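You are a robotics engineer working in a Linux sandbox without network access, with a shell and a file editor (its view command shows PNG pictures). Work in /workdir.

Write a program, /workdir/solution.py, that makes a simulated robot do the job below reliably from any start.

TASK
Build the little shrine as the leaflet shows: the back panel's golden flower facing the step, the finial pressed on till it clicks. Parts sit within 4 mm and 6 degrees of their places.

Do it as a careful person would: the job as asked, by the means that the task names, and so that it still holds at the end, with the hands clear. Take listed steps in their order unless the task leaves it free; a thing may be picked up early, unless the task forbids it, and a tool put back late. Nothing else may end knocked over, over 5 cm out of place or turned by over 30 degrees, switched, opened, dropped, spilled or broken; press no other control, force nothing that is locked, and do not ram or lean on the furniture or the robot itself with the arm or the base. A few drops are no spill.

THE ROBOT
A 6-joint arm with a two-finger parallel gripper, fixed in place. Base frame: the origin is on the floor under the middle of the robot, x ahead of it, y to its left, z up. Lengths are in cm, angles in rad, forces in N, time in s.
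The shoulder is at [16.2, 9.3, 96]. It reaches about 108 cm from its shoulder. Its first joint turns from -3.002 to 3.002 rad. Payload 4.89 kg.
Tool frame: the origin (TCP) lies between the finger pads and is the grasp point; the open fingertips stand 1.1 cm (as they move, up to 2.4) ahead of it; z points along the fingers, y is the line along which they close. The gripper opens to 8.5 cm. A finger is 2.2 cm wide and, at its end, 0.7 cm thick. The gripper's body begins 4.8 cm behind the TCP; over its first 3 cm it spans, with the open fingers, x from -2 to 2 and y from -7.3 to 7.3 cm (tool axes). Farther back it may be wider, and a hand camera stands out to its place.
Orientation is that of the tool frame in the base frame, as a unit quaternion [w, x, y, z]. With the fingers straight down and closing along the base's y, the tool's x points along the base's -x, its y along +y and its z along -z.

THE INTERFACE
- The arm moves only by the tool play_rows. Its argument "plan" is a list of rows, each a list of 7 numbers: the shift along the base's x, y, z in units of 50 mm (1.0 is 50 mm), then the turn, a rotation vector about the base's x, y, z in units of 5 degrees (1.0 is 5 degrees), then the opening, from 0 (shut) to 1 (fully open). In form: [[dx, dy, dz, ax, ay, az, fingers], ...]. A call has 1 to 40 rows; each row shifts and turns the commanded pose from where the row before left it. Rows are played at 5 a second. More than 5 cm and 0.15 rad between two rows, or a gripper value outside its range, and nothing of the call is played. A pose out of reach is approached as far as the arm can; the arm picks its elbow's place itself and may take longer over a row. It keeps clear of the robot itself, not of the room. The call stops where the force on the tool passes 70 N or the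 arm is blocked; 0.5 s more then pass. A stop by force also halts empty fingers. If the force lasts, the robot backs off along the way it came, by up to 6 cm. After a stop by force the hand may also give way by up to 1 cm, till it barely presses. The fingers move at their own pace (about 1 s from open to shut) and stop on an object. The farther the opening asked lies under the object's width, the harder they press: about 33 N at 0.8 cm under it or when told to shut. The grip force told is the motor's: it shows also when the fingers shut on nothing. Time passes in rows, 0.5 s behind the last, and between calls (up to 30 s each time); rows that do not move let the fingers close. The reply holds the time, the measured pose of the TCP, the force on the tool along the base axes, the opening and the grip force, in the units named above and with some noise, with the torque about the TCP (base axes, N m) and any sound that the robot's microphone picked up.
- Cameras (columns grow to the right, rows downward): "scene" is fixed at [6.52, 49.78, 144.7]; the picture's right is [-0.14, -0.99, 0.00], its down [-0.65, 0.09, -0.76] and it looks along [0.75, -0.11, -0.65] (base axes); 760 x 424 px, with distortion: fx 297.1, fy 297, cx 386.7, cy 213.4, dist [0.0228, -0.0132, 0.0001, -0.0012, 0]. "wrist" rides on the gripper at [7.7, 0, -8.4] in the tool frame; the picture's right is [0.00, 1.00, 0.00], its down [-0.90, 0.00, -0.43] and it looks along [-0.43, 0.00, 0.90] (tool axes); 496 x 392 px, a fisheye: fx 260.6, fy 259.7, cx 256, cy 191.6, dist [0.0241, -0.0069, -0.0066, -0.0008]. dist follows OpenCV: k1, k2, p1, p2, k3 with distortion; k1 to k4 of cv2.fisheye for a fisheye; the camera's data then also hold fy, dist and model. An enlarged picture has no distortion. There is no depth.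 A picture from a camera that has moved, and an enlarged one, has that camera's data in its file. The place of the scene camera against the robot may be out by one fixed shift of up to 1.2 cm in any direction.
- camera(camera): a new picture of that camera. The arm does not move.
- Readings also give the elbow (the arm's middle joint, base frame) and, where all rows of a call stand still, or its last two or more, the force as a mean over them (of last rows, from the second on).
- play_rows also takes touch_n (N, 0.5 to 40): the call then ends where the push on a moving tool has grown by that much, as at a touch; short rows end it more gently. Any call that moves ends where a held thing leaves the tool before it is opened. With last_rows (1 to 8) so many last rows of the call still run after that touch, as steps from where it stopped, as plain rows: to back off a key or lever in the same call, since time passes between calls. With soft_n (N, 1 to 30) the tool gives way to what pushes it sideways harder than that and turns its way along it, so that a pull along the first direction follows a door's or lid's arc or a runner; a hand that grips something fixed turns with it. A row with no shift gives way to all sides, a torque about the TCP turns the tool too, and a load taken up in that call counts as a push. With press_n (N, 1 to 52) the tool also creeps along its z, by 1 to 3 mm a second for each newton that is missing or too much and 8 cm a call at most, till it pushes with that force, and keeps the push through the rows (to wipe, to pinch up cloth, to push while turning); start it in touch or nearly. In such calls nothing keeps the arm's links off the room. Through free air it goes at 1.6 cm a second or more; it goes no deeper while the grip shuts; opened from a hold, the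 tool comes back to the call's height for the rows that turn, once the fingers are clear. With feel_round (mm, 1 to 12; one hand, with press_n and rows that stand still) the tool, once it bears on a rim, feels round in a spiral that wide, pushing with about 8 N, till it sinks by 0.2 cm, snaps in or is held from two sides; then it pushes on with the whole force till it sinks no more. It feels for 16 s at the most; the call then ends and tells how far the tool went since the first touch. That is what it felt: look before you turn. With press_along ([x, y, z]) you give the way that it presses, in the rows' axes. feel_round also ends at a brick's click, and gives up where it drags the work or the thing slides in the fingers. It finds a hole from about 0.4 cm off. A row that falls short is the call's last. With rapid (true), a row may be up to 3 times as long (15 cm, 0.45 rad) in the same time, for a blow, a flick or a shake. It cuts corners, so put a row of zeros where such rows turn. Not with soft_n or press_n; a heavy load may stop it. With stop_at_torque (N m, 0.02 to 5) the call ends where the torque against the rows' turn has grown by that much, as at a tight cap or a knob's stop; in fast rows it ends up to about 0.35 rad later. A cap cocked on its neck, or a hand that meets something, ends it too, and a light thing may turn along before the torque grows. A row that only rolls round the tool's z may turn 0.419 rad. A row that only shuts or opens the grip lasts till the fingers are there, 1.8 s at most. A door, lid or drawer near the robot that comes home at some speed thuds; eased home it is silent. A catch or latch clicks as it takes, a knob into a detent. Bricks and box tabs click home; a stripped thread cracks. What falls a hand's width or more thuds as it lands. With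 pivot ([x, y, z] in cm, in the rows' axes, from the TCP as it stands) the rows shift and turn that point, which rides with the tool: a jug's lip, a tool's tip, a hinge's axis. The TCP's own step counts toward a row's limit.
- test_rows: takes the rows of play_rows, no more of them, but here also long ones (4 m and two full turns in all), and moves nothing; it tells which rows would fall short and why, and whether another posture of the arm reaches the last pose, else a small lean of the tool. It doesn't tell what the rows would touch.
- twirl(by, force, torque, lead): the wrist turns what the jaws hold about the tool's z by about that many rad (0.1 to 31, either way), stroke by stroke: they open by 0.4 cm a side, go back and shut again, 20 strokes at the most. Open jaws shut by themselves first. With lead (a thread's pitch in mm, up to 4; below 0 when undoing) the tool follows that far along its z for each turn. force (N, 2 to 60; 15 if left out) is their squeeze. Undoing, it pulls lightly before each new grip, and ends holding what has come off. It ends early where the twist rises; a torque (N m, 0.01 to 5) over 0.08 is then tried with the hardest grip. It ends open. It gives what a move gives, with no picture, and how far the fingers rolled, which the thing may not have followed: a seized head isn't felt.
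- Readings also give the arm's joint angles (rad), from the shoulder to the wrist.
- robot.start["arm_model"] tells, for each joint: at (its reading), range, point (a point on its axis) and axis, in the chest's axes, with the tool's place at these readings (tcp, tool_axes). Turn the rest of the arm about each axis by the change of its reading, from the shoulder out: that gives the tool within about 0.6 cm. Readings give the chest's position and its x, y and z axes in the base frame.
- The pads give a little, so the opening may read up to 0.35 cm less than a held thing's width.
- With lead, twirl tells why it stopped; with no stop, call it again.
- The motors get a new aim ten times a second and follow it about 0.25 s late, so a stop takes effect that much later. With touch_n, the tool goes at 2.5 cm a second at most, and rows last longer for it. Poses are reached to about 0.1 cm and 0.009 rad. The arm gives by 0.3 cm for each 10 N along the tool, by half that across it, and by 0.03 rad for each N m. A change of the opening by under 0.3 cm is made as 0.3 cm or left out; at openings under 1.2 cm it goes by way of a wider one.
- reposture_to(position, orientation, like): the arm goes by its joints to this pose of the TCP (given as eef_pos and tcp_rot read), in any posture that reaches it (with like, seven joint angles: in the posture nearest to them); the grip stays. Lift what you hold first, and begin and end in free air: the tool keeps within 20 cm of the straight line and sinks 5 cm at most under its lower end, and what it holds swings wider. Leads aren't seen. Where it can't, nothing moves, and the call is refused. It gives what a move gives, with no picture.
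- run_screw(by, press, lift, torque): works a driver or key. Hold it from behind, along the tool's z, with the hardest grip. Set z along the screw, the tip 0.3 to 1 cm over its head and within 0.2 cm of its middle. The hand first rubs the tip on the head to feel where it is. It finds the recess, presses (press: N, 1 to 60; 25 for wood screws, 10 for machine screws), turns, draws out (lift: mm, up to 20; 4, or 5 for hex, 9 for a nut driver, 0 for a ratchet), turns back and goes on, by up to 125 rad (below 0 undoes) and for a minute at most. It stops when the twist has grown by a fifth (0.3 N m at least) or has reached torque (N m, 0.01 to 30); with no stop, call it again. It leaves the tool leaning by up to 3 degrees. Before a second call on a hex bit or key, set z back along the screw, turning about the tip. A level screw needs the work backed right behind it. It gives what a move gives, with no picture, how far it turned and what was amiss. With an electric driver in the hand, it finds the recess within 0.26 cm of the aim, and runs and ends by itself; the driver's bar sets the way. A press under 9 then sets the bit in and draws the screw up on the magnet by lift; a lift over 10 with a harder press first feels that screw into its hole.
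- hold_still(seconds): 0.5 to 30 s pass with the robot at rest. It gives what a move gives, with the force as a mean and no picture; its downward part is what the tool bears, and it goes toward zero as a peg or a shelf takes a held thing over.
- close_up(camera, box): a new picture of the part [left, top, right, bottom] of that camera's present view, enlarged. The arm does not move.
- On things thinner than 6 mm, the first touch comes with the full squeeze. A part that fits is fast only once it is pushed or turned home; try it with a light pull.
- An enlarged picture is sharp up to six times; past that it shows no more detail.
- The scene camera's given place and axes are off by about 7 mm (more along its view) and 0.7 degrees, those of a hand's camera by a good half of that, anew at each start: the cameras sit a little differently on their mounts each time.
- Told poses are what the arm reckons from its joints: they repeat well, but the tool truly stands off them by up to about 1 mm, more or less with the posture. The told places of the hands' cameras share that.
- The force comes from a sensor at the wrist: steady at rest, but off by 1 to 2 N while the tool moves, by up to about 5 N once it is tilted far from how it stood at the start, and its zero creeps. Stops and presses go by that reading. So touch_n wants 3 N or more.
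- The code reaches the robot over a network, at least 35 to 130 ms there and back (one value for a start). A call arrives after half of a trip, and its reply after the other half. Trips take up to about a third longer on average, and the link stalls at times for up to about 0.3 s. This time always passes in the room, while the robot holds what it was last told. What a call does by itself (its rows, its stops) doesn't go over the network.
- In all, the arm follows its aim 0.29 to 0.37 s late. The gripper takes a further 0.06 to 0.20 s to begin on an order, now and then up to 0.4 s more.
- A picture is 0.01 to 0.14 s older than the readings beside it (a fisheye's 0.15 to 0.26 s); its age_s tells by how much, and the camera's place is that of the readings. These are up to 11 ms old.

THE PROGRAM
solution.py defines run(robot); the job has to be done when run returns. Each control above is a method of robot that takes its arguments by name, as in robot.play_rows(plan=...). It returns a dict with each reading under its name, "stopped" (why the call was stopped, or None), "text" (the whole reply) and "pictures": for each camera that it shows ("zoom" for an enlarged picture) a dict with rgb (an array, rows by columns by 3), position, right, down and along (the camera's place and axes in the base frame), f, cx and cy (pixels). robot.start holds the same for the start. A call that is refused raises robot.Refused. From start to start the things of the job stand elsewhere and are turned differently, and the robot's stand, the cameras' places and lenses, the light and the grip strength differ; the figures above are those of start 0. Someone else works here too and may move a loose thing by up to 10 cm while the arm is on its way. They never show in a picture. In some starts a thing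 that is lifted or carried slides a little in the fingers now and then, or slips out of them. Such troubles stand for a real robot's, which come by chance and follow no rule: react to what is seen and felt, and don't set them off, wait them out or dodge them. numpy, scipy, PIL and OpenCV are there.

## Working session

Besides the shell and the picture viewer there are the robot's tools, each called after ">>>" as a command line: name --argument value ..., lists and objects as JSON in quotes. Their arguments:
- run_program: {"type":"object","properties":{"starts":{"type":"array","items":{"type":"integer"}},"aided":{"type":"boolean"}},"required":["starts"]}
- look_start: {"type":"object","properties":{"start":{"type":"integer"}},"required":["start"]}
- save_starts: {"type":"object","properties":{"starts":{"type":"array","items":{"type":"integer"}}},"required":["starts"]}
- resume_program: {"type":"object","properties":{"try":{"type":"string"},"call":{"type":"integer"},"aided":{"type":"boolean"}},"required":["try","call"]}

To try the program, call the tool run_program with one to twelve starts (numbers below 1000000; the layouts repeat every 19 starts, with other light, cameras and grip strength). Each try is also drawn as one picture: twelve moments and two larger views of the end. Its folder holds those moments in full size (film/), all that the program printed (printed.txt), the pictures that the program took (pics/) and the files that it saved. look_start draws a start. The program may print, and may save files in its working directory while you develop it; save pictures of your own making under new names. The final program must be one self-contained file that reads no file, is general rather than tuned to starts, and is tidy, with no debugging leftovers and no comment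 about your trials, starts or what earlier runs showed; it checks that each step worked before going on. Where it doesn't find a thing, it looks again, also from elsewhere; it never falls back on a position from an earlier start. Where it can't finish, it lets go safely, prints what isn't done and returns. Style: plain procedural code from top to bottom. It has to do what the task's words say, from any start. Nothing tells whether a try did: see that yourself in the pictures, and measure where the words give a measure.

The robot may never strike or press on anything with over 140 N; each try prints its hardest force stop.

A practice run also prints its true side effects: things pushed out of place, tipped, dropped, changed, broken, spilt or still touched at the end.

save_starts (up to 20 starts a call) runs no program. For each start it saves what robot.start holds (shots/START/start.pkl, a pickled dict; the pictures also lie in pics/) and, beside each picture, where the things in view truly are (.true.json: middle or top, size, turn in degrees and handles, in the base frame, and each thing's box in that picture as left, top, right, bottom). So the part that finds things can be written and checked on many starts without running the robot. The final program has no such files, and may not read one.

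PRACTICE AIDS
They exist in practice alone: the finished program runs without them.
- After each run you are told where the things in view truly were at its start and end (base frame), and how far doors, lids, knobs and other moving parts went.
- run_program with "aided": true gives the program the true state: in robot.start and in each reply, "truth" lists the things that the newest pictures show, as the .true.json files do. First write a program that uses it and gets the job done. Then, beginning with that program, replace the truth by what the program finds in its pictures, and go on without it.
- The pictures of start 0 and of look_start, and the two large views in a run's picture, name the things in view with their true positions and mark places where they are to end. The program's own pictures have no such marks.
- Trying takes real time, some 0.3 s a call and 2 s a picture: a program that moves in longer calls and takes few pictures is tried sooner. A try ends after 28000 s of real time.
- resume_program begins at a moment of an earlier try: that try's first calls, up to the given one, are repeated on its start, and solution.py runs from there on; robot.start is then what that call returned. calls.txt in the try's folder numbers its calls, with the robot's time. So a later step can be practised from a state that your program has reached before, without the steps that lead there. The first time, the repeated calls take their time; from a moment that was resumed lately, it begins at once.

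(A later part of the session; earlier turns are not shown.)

```bash
cd /workdir; grep -v "^\[{'name" runs/003_start1/printed.txt | cut -c1-260 | grep -v "^chest\|^elbow\|^wrist_t\|^grip" | head -90
cat > dev/mont.py <<'E'
import sys,pickle,numpy as np
from PIL import Image,ImageDraw
def mont(ims,path,cols=3,cell=(496,496),labels=None):
    rows=(len(ims)+cols-1)//cols
    W=Image.new('RGB',(cols*cell[0],rows*cell[1]))
    for i,im in enumerate(ims):
        im=Image.fromarray(np.ascontiguousarray(im).astype(np.uint8)) if isinstance(im,np.ndarray) else im.copy()
        s=min(cell[0]/im.width,cell[1]/im.height)
        if abs(s-1)>0.01: im=im.resize((int(im.width*s),int(im.height*s)),Image.LANCZOS)
        if labels: ImageDraw.Draw(im).text((3,3),str(labels[i]),fill=(0,255,255))
        W.paste(im,((i%cols)*cell[0],(i//cols)*cell[1]))
    W.save(path)
E
python3 -c "
import sys; sys.path.insert(0,'dev')
from mont import *
o=pickle.load(open('runs/003_start1/out.pkl','rb'))
print([(x[0],x[1]['rgb'].shape,x[1]['f'],x[1]['cx'],x[1]['cy']) for x in o])
mont([x[1]['rgb'] for x in o if x[0]!='plinth']+[o[0][1]['rgb'],o[6][1]['rgb']],'/tmp/a.png')
"
```

```text
move [ 46.1   23.63 112.  ] err [-0.01 -0.01 -0.01] [0. 0. 0.] None 1.5 []
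time: 1.5
eef_pos: [46.09, 23.62, 111.99]
tcp_rot: [0.001, 0.0, 1.0, 0.0]
contact_force: [0.0, 0.2, -0.2]
mean force: [-0.19, 0.27, 0.12]
joint angles: [0.241, -0.108, 0.0, 1.733, 1.625, 1.571, 0.241]
joints allow a turn about the tool's z of: [2.793, -3.142]
move [74.06 13.97 94.  ] err [ 0.05  0.05 -0.05] [-0.14  0.06  0.08] None 4.4 []
move [74.06 13.97 94.  ] err [-0.04 -0.03 -0.03] [-0.11 -0.05 -0.02] None 5.7 []
time: 5.7
eef_pos: [74.02, 13.94, 93.97]
tcp_rot: [-0.158, -0.408, 0.896, -0.073]
contact_force: [1.3, 1.0, 0.1]
mean force: [1.01, 0.93, 0.08]
joint angles: [0.093, 0.696, 0.0, 1.115, 1.555, 1.812, -0.733]
joints allow a turn about the tool's z of: [3.665, -2.269]
move [69.5   8.71 94.  ] err [0.01 0.02 0.1 ] [ 0.12 -0.04  0.12] None 7.9 []
move [69.5   8.71 94.  ] err [0.01 0.03 0.01] [ 0.11 -0.04  0.22] None 9.2 []
time: 9.2
eef_pos: [69.51, 8.74, 94.01]
tcp_rot: [0.08, -0.415, 0.906, 0.037]
contact_force: [-0.1, -0.2, 0.4]
mean force: [-0.35, 0.04, 0.47]
joint angles: [-0.131, 0.365, 0.0, 1.707, 2.169, 1.424, -0.981]
joints allow a turn about the tool's z of: [4.014, -2.094]
move [74.27 11.04 94.  ] err [ 0.04 -0.06 -0.02] [-0.05 -0.03 -0.39] None 12.9 []
move [74.27 11.04 94.  ] err [ 0.    0.01 -0.01] [0.3  0.3  0.18] None 14.3 []
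time: 14.3
eef_pos: [74.27, 11.05, 93.99]
tcp_rot: [-0.166, 0.343, 0.922, 0.062]
contact_force: [-1.1, 0.6, -0.9]
mean force: [-1.07, 0.65, -0.85]
joint angles: [-0.106, 0.661, 0.0, 1.166, 1.532, 1.37, 0.578]
joints allow a turn about the tool's z of: [2.443, -3.491]
move [69.42 15.25 94.  ] err [-0.05 -0.02  0.04] [-0.34 -0.24 -0.22] None 16.2 []
move [69.42 15.25 94.  ] err [ 0.08  0.02 -0.04] [0.04 0.11 0.29] None 17.5 []
time: 17.5
eef_pos: [69.5, 15.27, 93.96]
tcp_rot: [-0.001, 0.348, 0.938, 0.0]
contact_force: [-0.3, 0.1, -0.2]
mean force: [-0.14, 0.06, -0.1]
joint angles: [0.03, 0.443, 0.0, 1.553, 1.995, 1.569, 0.74]
joints allow a turn about the tool's z of: [2.269, -3.665]
move [72.84 10.33 94.  ] err [-0.02 -0.01  0.01] [0.3  0.04 0.04] None 20.2 []
move [72.84 10.33 94.  ] err [-0.02 -0.03  0.01] [-0.19 -0.23 -0.42] None 21.6 []
time: 21.6
eef_pos: [72.82, 10.3, 94.01]
tcp_rot: [-0.124, 0.674, 0.718, 0.119]
contact_force: [-1.2, 0.8, -0.2]
mean force: [-1.3, 0.58, -0.3]
joint angles: [-0.169, 0.492, 0.0, 1.496, 1.911, 1.234, 1.325]
joints allow a turn about the tool's z of: [1.745, -4.363]
move [72.57 14.28 94.  ] err [ 0.13 -2.06 -0.01] [-1.600e-01  6.000e-02  8.947e+01] None 24.9 []
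move [72.57 14.28 94.  ] err [ 0.13 -2.07 -0.03] [-1.800e-01  8.000e-02  8.958e+01] None 25.8 []
time: 25.8
eef_pos: [72.7, 12.21, 93.97]
tcp_rot: [-0.004, 0.984, 0.031, 0.174]
contact_force: [0.6, -0.1, 1.6]
joint angles: [-0.028, 0.391, 0.0, 1.777, 2.519, 1.543, 3.056]
out of reach, approached as far as the arm can: row 1 (row 1: joint 6 at its end (1 is at the shoulder); short by 0.3 cm and 0.122 rad)
joints allow a turn about the tool's z of: [0.0, -6.109]
move [ 60   0 110] err [ 12.62  12.   -15.93] [-24.22  -9.81 140.98] None 26.9 []
[72.63, 12.0, 94.07] [-0.006, 0.985, 0.026, 0.173]
[72.62, 12.0, 94.07] [-0.006, 0.985, 0.026, 0.173]
[72.63, 12.0, 94.07] [-0.006, 0.985, 0.026, 0.173]
[72.63, 12.0, 94.07] [-0.006, 0.985, 0.026, 0.173]
[72.76, 11.97, 94.07] [-0.006, 0.985, 0.026, 0.173]
[72.76, 11.97, 94.08] [-0.006, 0.985, 0.026, 0.173]
[72.76, 11.97, 94.08] [-0.006, 0.985, 0.026, 0.173]
[72.76, 11.97, 94.08] [-0.006, 0.985, 0.026, 0.173]
[72.76, 11.97, 94.07] [-0.006, 0.985, 0.026, 0.173]
{'stopped': None, 'text': 'would fall short: row 1 (row 1: joint 3, 6 at its end (1 is at the shoulder); short by 8.4 cm and 0.017 rad; no clear posture reaches the last pose from here)', 'would fall short': 'row 1 (row 1: joint 3, 6 at its end (1 is at the sh
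{'stopped': None, 'text': 'would fall short: row 1 (row 1: joint 3, 6 at its end (1 is at the shoulder); short by 5.1 cm and 0.017 rad; no clear posture reaches the last pose from here)', 'would fall short': 'row 1 (row 1: joint 3, 6 at its end (1 is at the sh
move [70  0 92] err [ 0.06 -0.01 -0.02] [ 0.1  -0.05  0.16] None 42.7 []
[('plinth', (392, 496, 3), 260.6, 256.0, 191.6), ('plinthz', (496, 496, 3), 437.9, 250.1, 256.2), ('plinth', (392, 496, 3), 260.6, 256.0, 191.6), ('plinthz', (496, 496, 3), 421.8, 250.2, 306.0), ('plinth', (392, 496, 3), 260.6, 256.0, 191.6), ('plinthz', (496, 496, 3), 437.3, 252.4, 256.1), ('plinth', (392, 496, 3), 260.6, 256.0, 191.6), ('plinthz', (496, 496, 3), 437.5, 252.5, 251.5), ('plinth', (392, 496, 3), 260.6, 256.0, 191.6), ('plinthz', (496, 496, 3), 437.3, 252.5, 258.5), ('plinth', (392, 496, 3), 260.6, 256.0, 191.6), ('plinthz', (496, 496, 3), 429.5, 257.3, 212.1), ('hand', (422, 760, 3), 1058.5, 734.8, 205.0)]
```

View /tmp/a.png

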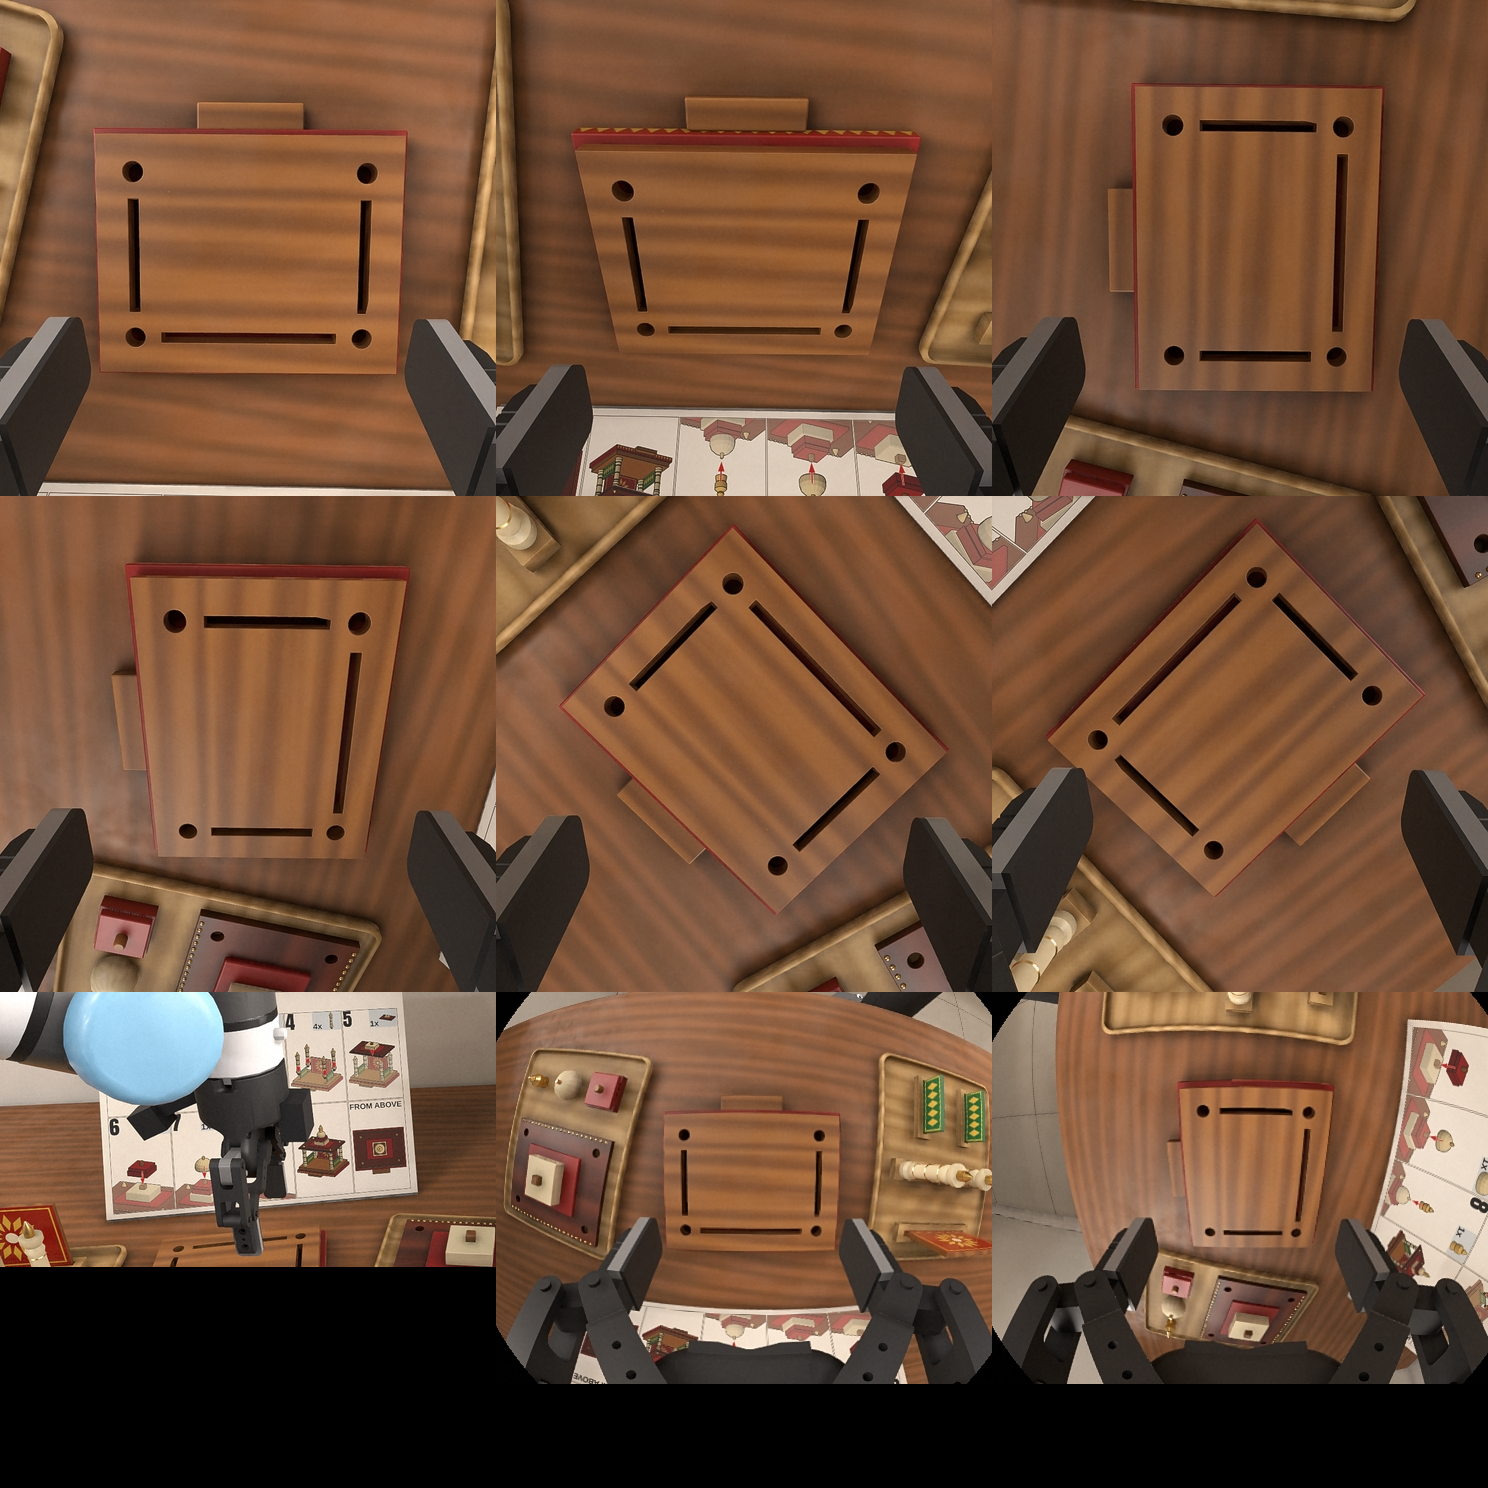

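```bash
cd /workdir; cat > dev/base.py <<'E'
import numpy as np, pickle
from scipy.spatial.transform import Rotation as Rot
def Rz(a): return Rot.from_rotvec([0,0,a]).as_matrix()
R0=np.array([[-1,0,0],[0,1,0],[0,0,-1.]])
def toolR(az, tilt=0.0):
    return Rz(az)@Rot.from_rotvec([0,-tilt,0]).as_matrix()@R0
def azim(R): return np.arctan2(-R[0,1],R[1,1])
S={}
def note(r):
    if 'eef_pos' in r:
        S['p']=np.array(r['eef_pos'],float); q=r['tcp_rot']; S['R']=Rot.from_quat([q[1],q[2],q[3],q[0]]).as_matrix(); S['r']=r
    return r
def move(robot,p,R,g,step=4.0,src=None,**kw):
    p0,Ra=src or (S['p'],S['R'])
    a0,a1=azim(Ra),azim(R); A=Rz(-a0)@Ra; B=Rz(-a1)@R; w=Rot.from_matrix(B@A.T).as_rotvec()
    d=np.array(p)-p0
    n=int(max(1,np.ceil(np.linalg.norm(d)/step),np.ceil(np.hypot(a1-a0,np.linalg.norm(w))/0.14)))
    Rs=[Rz(a0+(a1-a0)*i/n)@Rot.from_rotvec(w*i/n).as_matrix()@A for i in range(n+1)]
    rows=[[float(x) for x in list(d/n/5)+list(np.degrees(Rot.from_matrix(Rs[i+1]@Rs[i].T).as_rotvec())/5)+[g]] for i in range(n)]
    r=note(robot.play_rows(plan=rows+[[0,0,0,0,0,0,g]]*2,**kw))
    print('move',np.round(p,2),'err',np.round(S['p']-p,2),np.round(np.degrees(Rot.from_matrix(S['R']@R.T).as_rotvec()),2),r['stopped'],r['time'],r['joint angles'],[k for k in r if 'reach' in k])
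    return r
def fish(pic,P):
    d=np.array(P)-pic['position']; x,y,z=d@pic['right'],d@pic['down'],d@pic['along']
    th=np.arctan2(np.hypot(x,y),z); k=pic['dist']; td=th*(1+k[0]*th**2+k[1]*th**4+k[2]*th**6+k[3]*th**8); s=td/max(np.hypot(x,y),1e-9)
    return pic['cx']+pic['f']*x*s, pic['cy']+pic['fy']*y*s
E
cat dev/base.py > solution.py; cat >> solution.py <<'E'
def run(robot):
    note(robot.start); T={}
    for t in robot.start['truth']: T.setdefault(t['name'],[]).append(t)
    out=[]
    def shot(tag,P,size):
        r=robot.camera(camera='wrist'); pic=r['pictures']['wrist']
        out.append((tag,pic,S['p'],S['R'],S['r']['joint angles']))
        for Q,s in zip(P,size):
            h=max(41,s/2/np.linalg.norm(Q-pic['position'])*260)
            u,v=fish(pic,Q); b=[max(0,u-h),max(0,v-h),min(496,u+h),min(392,v+h)]
            z=robot.close_up(camera='wrist',box=[int(x) for x in b])['pictures']['zoom']; out.append((tag+'z',z,S['p'],S['R'],S['r']['joint angles']))
    C=lambda n,i=0: np.array(T[n][i]['centre']); Y=lambda n: np.radians(T[n][0]['yaw'])
    rad=np.radians
    def view(target,az,tilt,dist,zmin):
        R=toolR(az,rad(tilt)); al=R@np.array([-0.43,0,0.903]); cam=np.array(target)-al*dist
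        p=cam-R@np.array([7.7,0,-8.4]); p[2]=max(p[2],zmin)
        move(robot,[S['p'][0],S['p'][1],max(S['p'][2],96)],S['R'],1)
        move(robot,[p[0],p[1],max(p[2],96)],R,1)
        move(robot,p,R,1)
    a=Y('shrine pillar'); pi=C('shrine pillar',3)
    view(pi,a+rad(180),25,22,86) if False else None
    view(C('shrine pillar',1),a+rad(90),25,24,84); shot('pillar',[C('shrine pillar',1),C('shrine pillar',1)+[0,0,4],C('shrine pillar',1)-[0,0,3.5]],[15,6,6])
    view(C('shrine pillar',0),a,20,24,90); shot('pillar',[C('shrine pillar',0),C('green side rail',0),C('painted back panel')],[15,10,15])
    view(C('painted back panel'),a+rad(90),5,24,91); shot('panel',[C('painted back panel')],[16])
    view(C('painted back panel'),a-rad(90),15,24,91); shot('panel',[C('painted back panel')],[16])
    view(C('green side rail',1),a+rad(90),0,18,84); shot('rail',[C('green side rail',1)],[10])
    view(C('green side rail',0),a,25,18,84); shot('rail',[C('green side rail',0)],[10])
    a=Y('shrine roof')
    view(C('shrine roof'),a+rad(90),15,24,85); shot('roof',[C('shrine roof'),C('shrine roof')+[0,0,1]],[24,9])
    view(C('ribbed tower dome'),a+rad(90),25,17,83); shot('small',[C('square tower tier'),C('ribbed tower dome'),C('small tower finial')],[7,6,5])
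    view(C('ribbed tower dome'),a+rad(90),-15,17,83); shot('small',[C('square tower tier'),C('ribbed tower dome'),C('small tower finial')],[7,6,5])
    view(C('shrine roof'),a-rad(90),-35,24,85); shot('roof',[C('shrine roof'),C('shrine roof')+[0,0,1]],[24,9])
    view(C('ribbed tower dome'),a-rad(90),-40,17,83); shot('small',[C('square tower tier'),C('ribbed tower dome'),C('small tower finial')],[7,6,5])
    move(robot,[75,-10,100],S['R'],1)
    sc=robot.start['pictures']['scene']
    def hand():
        d=S['p']+[0,0,7]-sc['position']; u=sc['cx']+sc['f']*(d@sc['right'])/(d@sc['along']); v=sc['cy']+sc['f']*(d@sc['down'])/(d@sc['along'])
        z=robot.close_up(camera='scene',box=[int(u-110),max(0,int(v-65)),int(u+110),int(v+65)])['pictures']['zoom']; out.append(('hand',z,S['p'],S['R'],None))
    P=np.array([78,-12,112.])
    move(robot,P,toolR(rad(-45),0),0.3); hand()
    move(robot,P,toolR(rad(45),0),0.3); hand()
    move(robot,P,toolR(rad(-135),0),0.3); hand()
    P=np.array([70,0,100.]); R=toolR(0.7,0)
    move(robot,P,R,1)
    def rows(pl):
        r=note(robot.play_rows(plan=pl)); print(np.round(S['p']-P,2),np.round(np.degrees(Rot.from_matrix(S['R']@R.T).as_rotvec()),2),r['time'])
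    Z=[[0,0,0,0,0,0,1]]
    print('still'); [rows(Z*2) for i in range(3)]
    print('x .02'); [rows([[0.004,0,0,0,0,0,1]]+Z*2) for i in range(10)]
    print('y .05'); [rows([[0,0.01,0,0,0,0,1]]+Z*2) for i in range(6)]
    print('rx .1deg'); [rows([[0,0,0,0.02,0,0,1]]+Z*2) for i in range(8)]
    print('z -1'); [rows([[0,0,-0.1,0,0,0,1]]*2+Z*2) for i in range(6)]
    pickle.dump(out,open('out.pkl','wb'))
E
```

```text
(no output)
```

>>> run_program --starts '[1]' --aided true

```text
start 1: the program ran to its end; ended at 142 s after 108 calls; force stops 0; side effects: none; picture: runs/004_start1/film.png
truly, at the start (base frame, cm): shrine plinth middle [72.7, 12.4, 75.5], turned -41.0 degrees; shrine pillar middle [48.3, 33.8, 80.9], turned -45.0 degrees; shrine pillar middle [51.4, 30.6, 80.9], turned -45.0 degrees; shrine pillar middle [54.6, 27.4, 80.9], turned -45.0 degrees; shrine pillar middle [57.8, 24.2, 80.9], turned -45.0 degrees; green side rail middle [44.2, 25.8, 76.9], turned 45.0 degrees; green side rail middle [49.9, 20.2, 76.9], turned 45.0 degrees; painted back panel middle [58.7, 34.6, 79.4], turned -45.0 degrees; shrine roof middle [93.9, -5.4, 76.6], turned -56.0 degrees; square tower tier middle [79.7, -7.5, 75.9], turned -56.0 degrees; ribbed tower dome middle [83.4, -13.1, 76.2], turned -56.0 degrees; small tower finial middle [86.8, -18.1, 76.3], turned -56.0 degrees; shrine pillar tray middle [52.0, 27.9, 74.9], turned -45.0 degrees
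truly, at the end (base frame, cm): shrine plinth middle [72.7, 12.4, 75.5], turned -41.0 degrees; shrine pillar middle [48.3, 33.8, 80.9], turned -45.0 degrees; shrine pillar middle [51.4, 30.6, 80.9], turned -45.0 degrees; shrine pillar middle [54.6, 27.4, 80.9], turned -45.0 degrees; shrine pillar middle [57.8, 24.2, 80.9], turned -45.0 degrees; green side rail middle [44.2, 25.8, 76.9], turned 45.0 degrees; green side rail middle [49.9, 20.2, 76.9], turned 45.0 degrees; painted back panel middle [58.7, 34.6, 79.4], turned -45.0 degrees; shrine roof middle [93.9, -5.4, 76.6], turned -56.0 degrees; square tower tier middle [79.7, -7.5, 75.9], turned -56.0 degrees; ribbed tower dome middle [83.4, -13.1, 76.2], turned -56.0 degrees; small tower finial middle [86.8, -18.1, 76.3], turned -56.0 degrees; shrine roof tray middle [90.0, -8.1, 74.6], turned -56.0 degrees; shrine pillar tray middle [52.0, 27.9, 74.9], turned -45.0 degrees; little shrine leaflet middle [92.2, 31.7, 87.3], turned -42.0 degrees
.02 -0.    0.11] None 70.5 [-0.281, 1.215, 0.0, 0.068, 0.974, 1.653, -0.239] []
move [ 79.45 -15.77  96.  ] err [ 5.72  4.39 -0.14] [-26.11  -5.5  134.89] None 71.6 [-0.297, 1.22, 0.0, 0.056, 0.946, 1.618, -0.126] ['out of reach, approached as far as the arm can']
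move [ 79.45 -15.77  83.  ] err [-0.04  0.06  0.05] [0.16 0.18 0.1 ] None 76.3 [-0.59, 0.726, 0.0, 1.684, 2.712, 0.932, 2.058] []
move [ 75 -10 100] err [-0.02  0.02  0.06] [-0.11 -0.26 -0.2 ] None 78.9 [-0.55, 0.354, 0.0, 1.77, 2.459, 0.944, 2.108] []
move [ 78. -12. 112.] err [ 0.1   0.05 -0.04] [-0.15 -0.06 -0.03] None 82.8 [-0.347, 0.567, 0.0, 0.894, 1.463, 1.573, 0.438] []
move [ 78. -12. 112.] err [ 0.04  0.   -0.09] [ 0.04 -0.11  0.03] None 86.4 [-0.351, 0.565, 0.0, 0.897, 1.463, 1.569, -1.134] []
move [ 78. -12. 112.] err [ 0.05  0.   -0.09] [-0.09  0.21 -0.08] None 92.3 [-0.349, 0.569, 0.0, 0.892, 1.459, 1.573, 2.009] []
move [ 70.   0. 100.] err [-0.13  0.11  0.03] [-0.19  0.18  0.03] None 97.9 [-0.209, 0.361, 0.0, 1.506, 1.866, 1.573, -0.908] []
still
[-0.13  0.11  0.02] [-0.19  0.18  0.03] 99.0
[-0.13  0.11  0.02] [-0.19  0.18  0.03] 100.1
[-0.13  0.11  0.02] [-0.19  0.18  0.03] 101.2
x .02
[-0.13  0.11  0.02] [-0.19  0.18  0.03] 102.6
[-0.13  0.11  0.02] [-0.19  0.18  0.03] 103.9
[-0.13  0.11  0.02] [-0.19  0.18  0.03] 105.2
[-0.13  0.11  0.02] [-0.19  0.18  0.03] 106.6
[-0.13  0.11  0.03] [-0.19  0.18  0.03] 107.9
[-0.04  0.17  0.02] [-0.19  0.18  0.03] 109.3
[-0.04  0.17  0.03] [-0.19  0.18  0.03] 110.7
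[-0.04  0.17  0.03] [-0.19  0.18  0.03] 112.0
[0.02 0.1  0.04] [-0.19  0.18  0.03] 113.3
[0.02 0.1  0.04] [-0.19  0.18  0.03] 114.6
y .05
[0.02 0.1  0.04] [-0.19  0.18  0.03] 115.9
[0.05 0.21 0.03] [-0.19  0.18  0.03] 117.2
[0.05 0.21 0.03] [-0.19  0.18  0.03] 118.5
[0.   0.3  0.02] [-0.19  0.18  0.03] 119.9
[0.04 0.37 0.03] [-0.19  0.18  0.03] 121.2
[0.04 0.37 0.03] [-0.19  0.18  0.03] 122.6
rx .1deg
[0.04 0.37 0.03] [-0.19  0.18  0.03] 123.9
[0.05 0.37 0.03] [-0.19  0.18  0.03] 125.2
[0.04 0.37 0.03] [-0.19  0.18  0.03] 126.5
[0.03 0.39 0.03] [0.21 0.44 0.03] 127.8
[0.03 0.4  0.04] [0.21 0.44 0.03] 129.2
[0.02 0.39 0.04] [0.58 0.09 0.03] 130.5
[0.02 0.39 0.03] [0.58 0.09 0.03] 131.8
[0.02 0.39 0.03] [0.58 0.09 0.03] 133.1
z -1
[ 0.04  0.39 -0.98] [0.58 0.09 0.03] 134.6
[ 0.05  0.39 -1.92] [0.58 0.09 0.03] 136.2
[ 0.09  0.39 -2.92] [0.58 0.09 0.03] 137.7
[ 0.03  0.4  -3.94] [0.58 0.09 0.03] 139.2
[ 0.03  0.39 -4.94] [0.58 0.09 0.03] 140.7
[ 0.03  0.4  -5.94] [0.58 0.09 0.03] 142.3
```

```bash
cd /workdir; grep ^move runs/004_start1/printed.txt | cut -c1-200 | sed -n 18,34p;  python3 -c "
import sys; sys.path.insert(0,'dev')
from mont import *
o=pickle.load(open('runs/004_start1/out.pkl','rb'))
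z=[(i,x) for i,x in enumerate(o) if x[0].endswith('z')]
mont([x[1]['rgb'] for i,x in z[:12]],'/tmp/a.png',4,labels=[i for i,x in z[:12]])
mont([x[1]['rgb'] for i,x in z[12:]],'/tmp/b.png',4,labels=[i for i,x in z[12:]])
mont([x[1]['rgb'] for x in o if x[0]=='hand'],'/tmp/c.png',2,(760,422))
"
```

```text
move [41.83 28.17 84.  ] err [-0.02  0.01 -0.03] [0.25 0.4  0.09] None 44.2 [0.588, 0.258, 0.0, 2.267, 2.615, 1.99, 1.353] []
move [41.81 28.18 96.  ] err [-0.04 -0.06  0.  ] [0. 0. 0.] None 46.3 [0.588, 0.014, 0.0, 2.133, 2.236, 1.99, 1.353] []
move [88.95 -8.74 96.  ] err [ 0.05 -0.02 -0.02] [ 0.2  -0.18 -0.34] None 50.4 [-0.328, 0.766, 0.0, 1.033, 1.963, 1.358, -0.897] []
move [88.95 -8.74 88.74] err [0.07 0.03 0.06] [-0.06  0.08  0.13] None 52.0 [-0.326, 0.827, 0.0, 1.115, 2.1, 1.365, -0.906] []
move [89.02 -8.71 96.  ] err [-0.02  0.03 -0.03] [0. 0. 0.] None 53.8 [-0.326, 0.77, 0.0, 1.026, 1.955, 1.365, -0.906] []
move [ 81.26 -14.55  96.  ] err [-0.01 -0.09 -0.03] [0.18 0.04 0.12] None 55.5 [-0.49, 0.571, 0.0, 1.419, 2.203, 1.185, -1.044] []
move [ 81.26 -14.55  83.  ] err [0.   0.03 0.01] [-0.21 -0.06 -0.22] None 57.4 [-0.487, 0.73, 0.0, 1.529, 2.48, 1.192, -1.033] []
move [ 81.26 -14.52  96.  ] err [ 0.01 -0.01  0.07] [-0.05 -0.13 -0.14] None 59.8 [-0.487, 0.567, 0.0, 1.424, 2.213, 1.192, -1.033] []
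move [ 85.2  -11.88  96.  ] err [0.06 0.03 0.02] [0.29 0.35 0.07] None 61.9 [-0.258, 0.963, 0.0, 0.585, 1.368, 1.765, -0.836] []
move [ 85.2  -11.88  83.  ] err [-0.04 -0.07  0.  ] [-0.03 -0.22  0.04] None 63.8 [-0.258, 1.011, 0.0, 0.833, 1.674, 1.766, -0.836] []
move [ 85.16 -11.95  96.  ] err [ 0.07  0.05 -0.04] [0. 0. 0.] None 66.2 [-0.258, 0.951, 0.0, 0.611, 1.393, 1.766, -0.836] []
move [89.37 -8.46 96.  ] err [-3.57 -2.8  -0.08] [-21.52  -6.83 147.12] None 67.9 [-0.276, 1.222, 0.0, 0.056, 0.976, 1.672, -0.304] ['out of reach, approached as far as the arm can']
move [89.37 -8.46 88.97] err [-3.63 -2.75  6.79] [-21.38  -5.97 142.99] None 68.8 [-0.283, 1.216, 0.0, 0.068, 0.977, 1.653, -0.239] ['out of reach, approached as far as the arm can']
move [ 85.74 -11.21  96.  ] err [-0.07  0.09 -0.05] [ 0.02 -0.    0.11] None 70.5 [-0.281, 1.215, 0.0, 0.068, 0.974, 1.653, -0.239] []
move [ 79.45 -15.77  96.  ] err [ 5.72  4.39 -0.14] [-26.11  -5.5  134.89] None 71.6 [-0.297, 1.22, 0.0, 0.056, 0.946, 1.618, -0.126] ['out of reach, approached as far as the arm can']
move [ 79.45 -15.77  83.  ] err [-0.04  0.06  0.05] [0.16 0.18 0.1 ] None 76.3 [-0.59, 0.726, 0.0, 1.684, 2.712, 0.932, 2.058] []
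move [ 75 -10 100] err [-0.02  0.02  0.06] [-0.11 -0.26 -0.2 ] None 78.9 [-0.55, 0.354, 0.0, 1.77, 2.459, 0.944, 2.108] []
```

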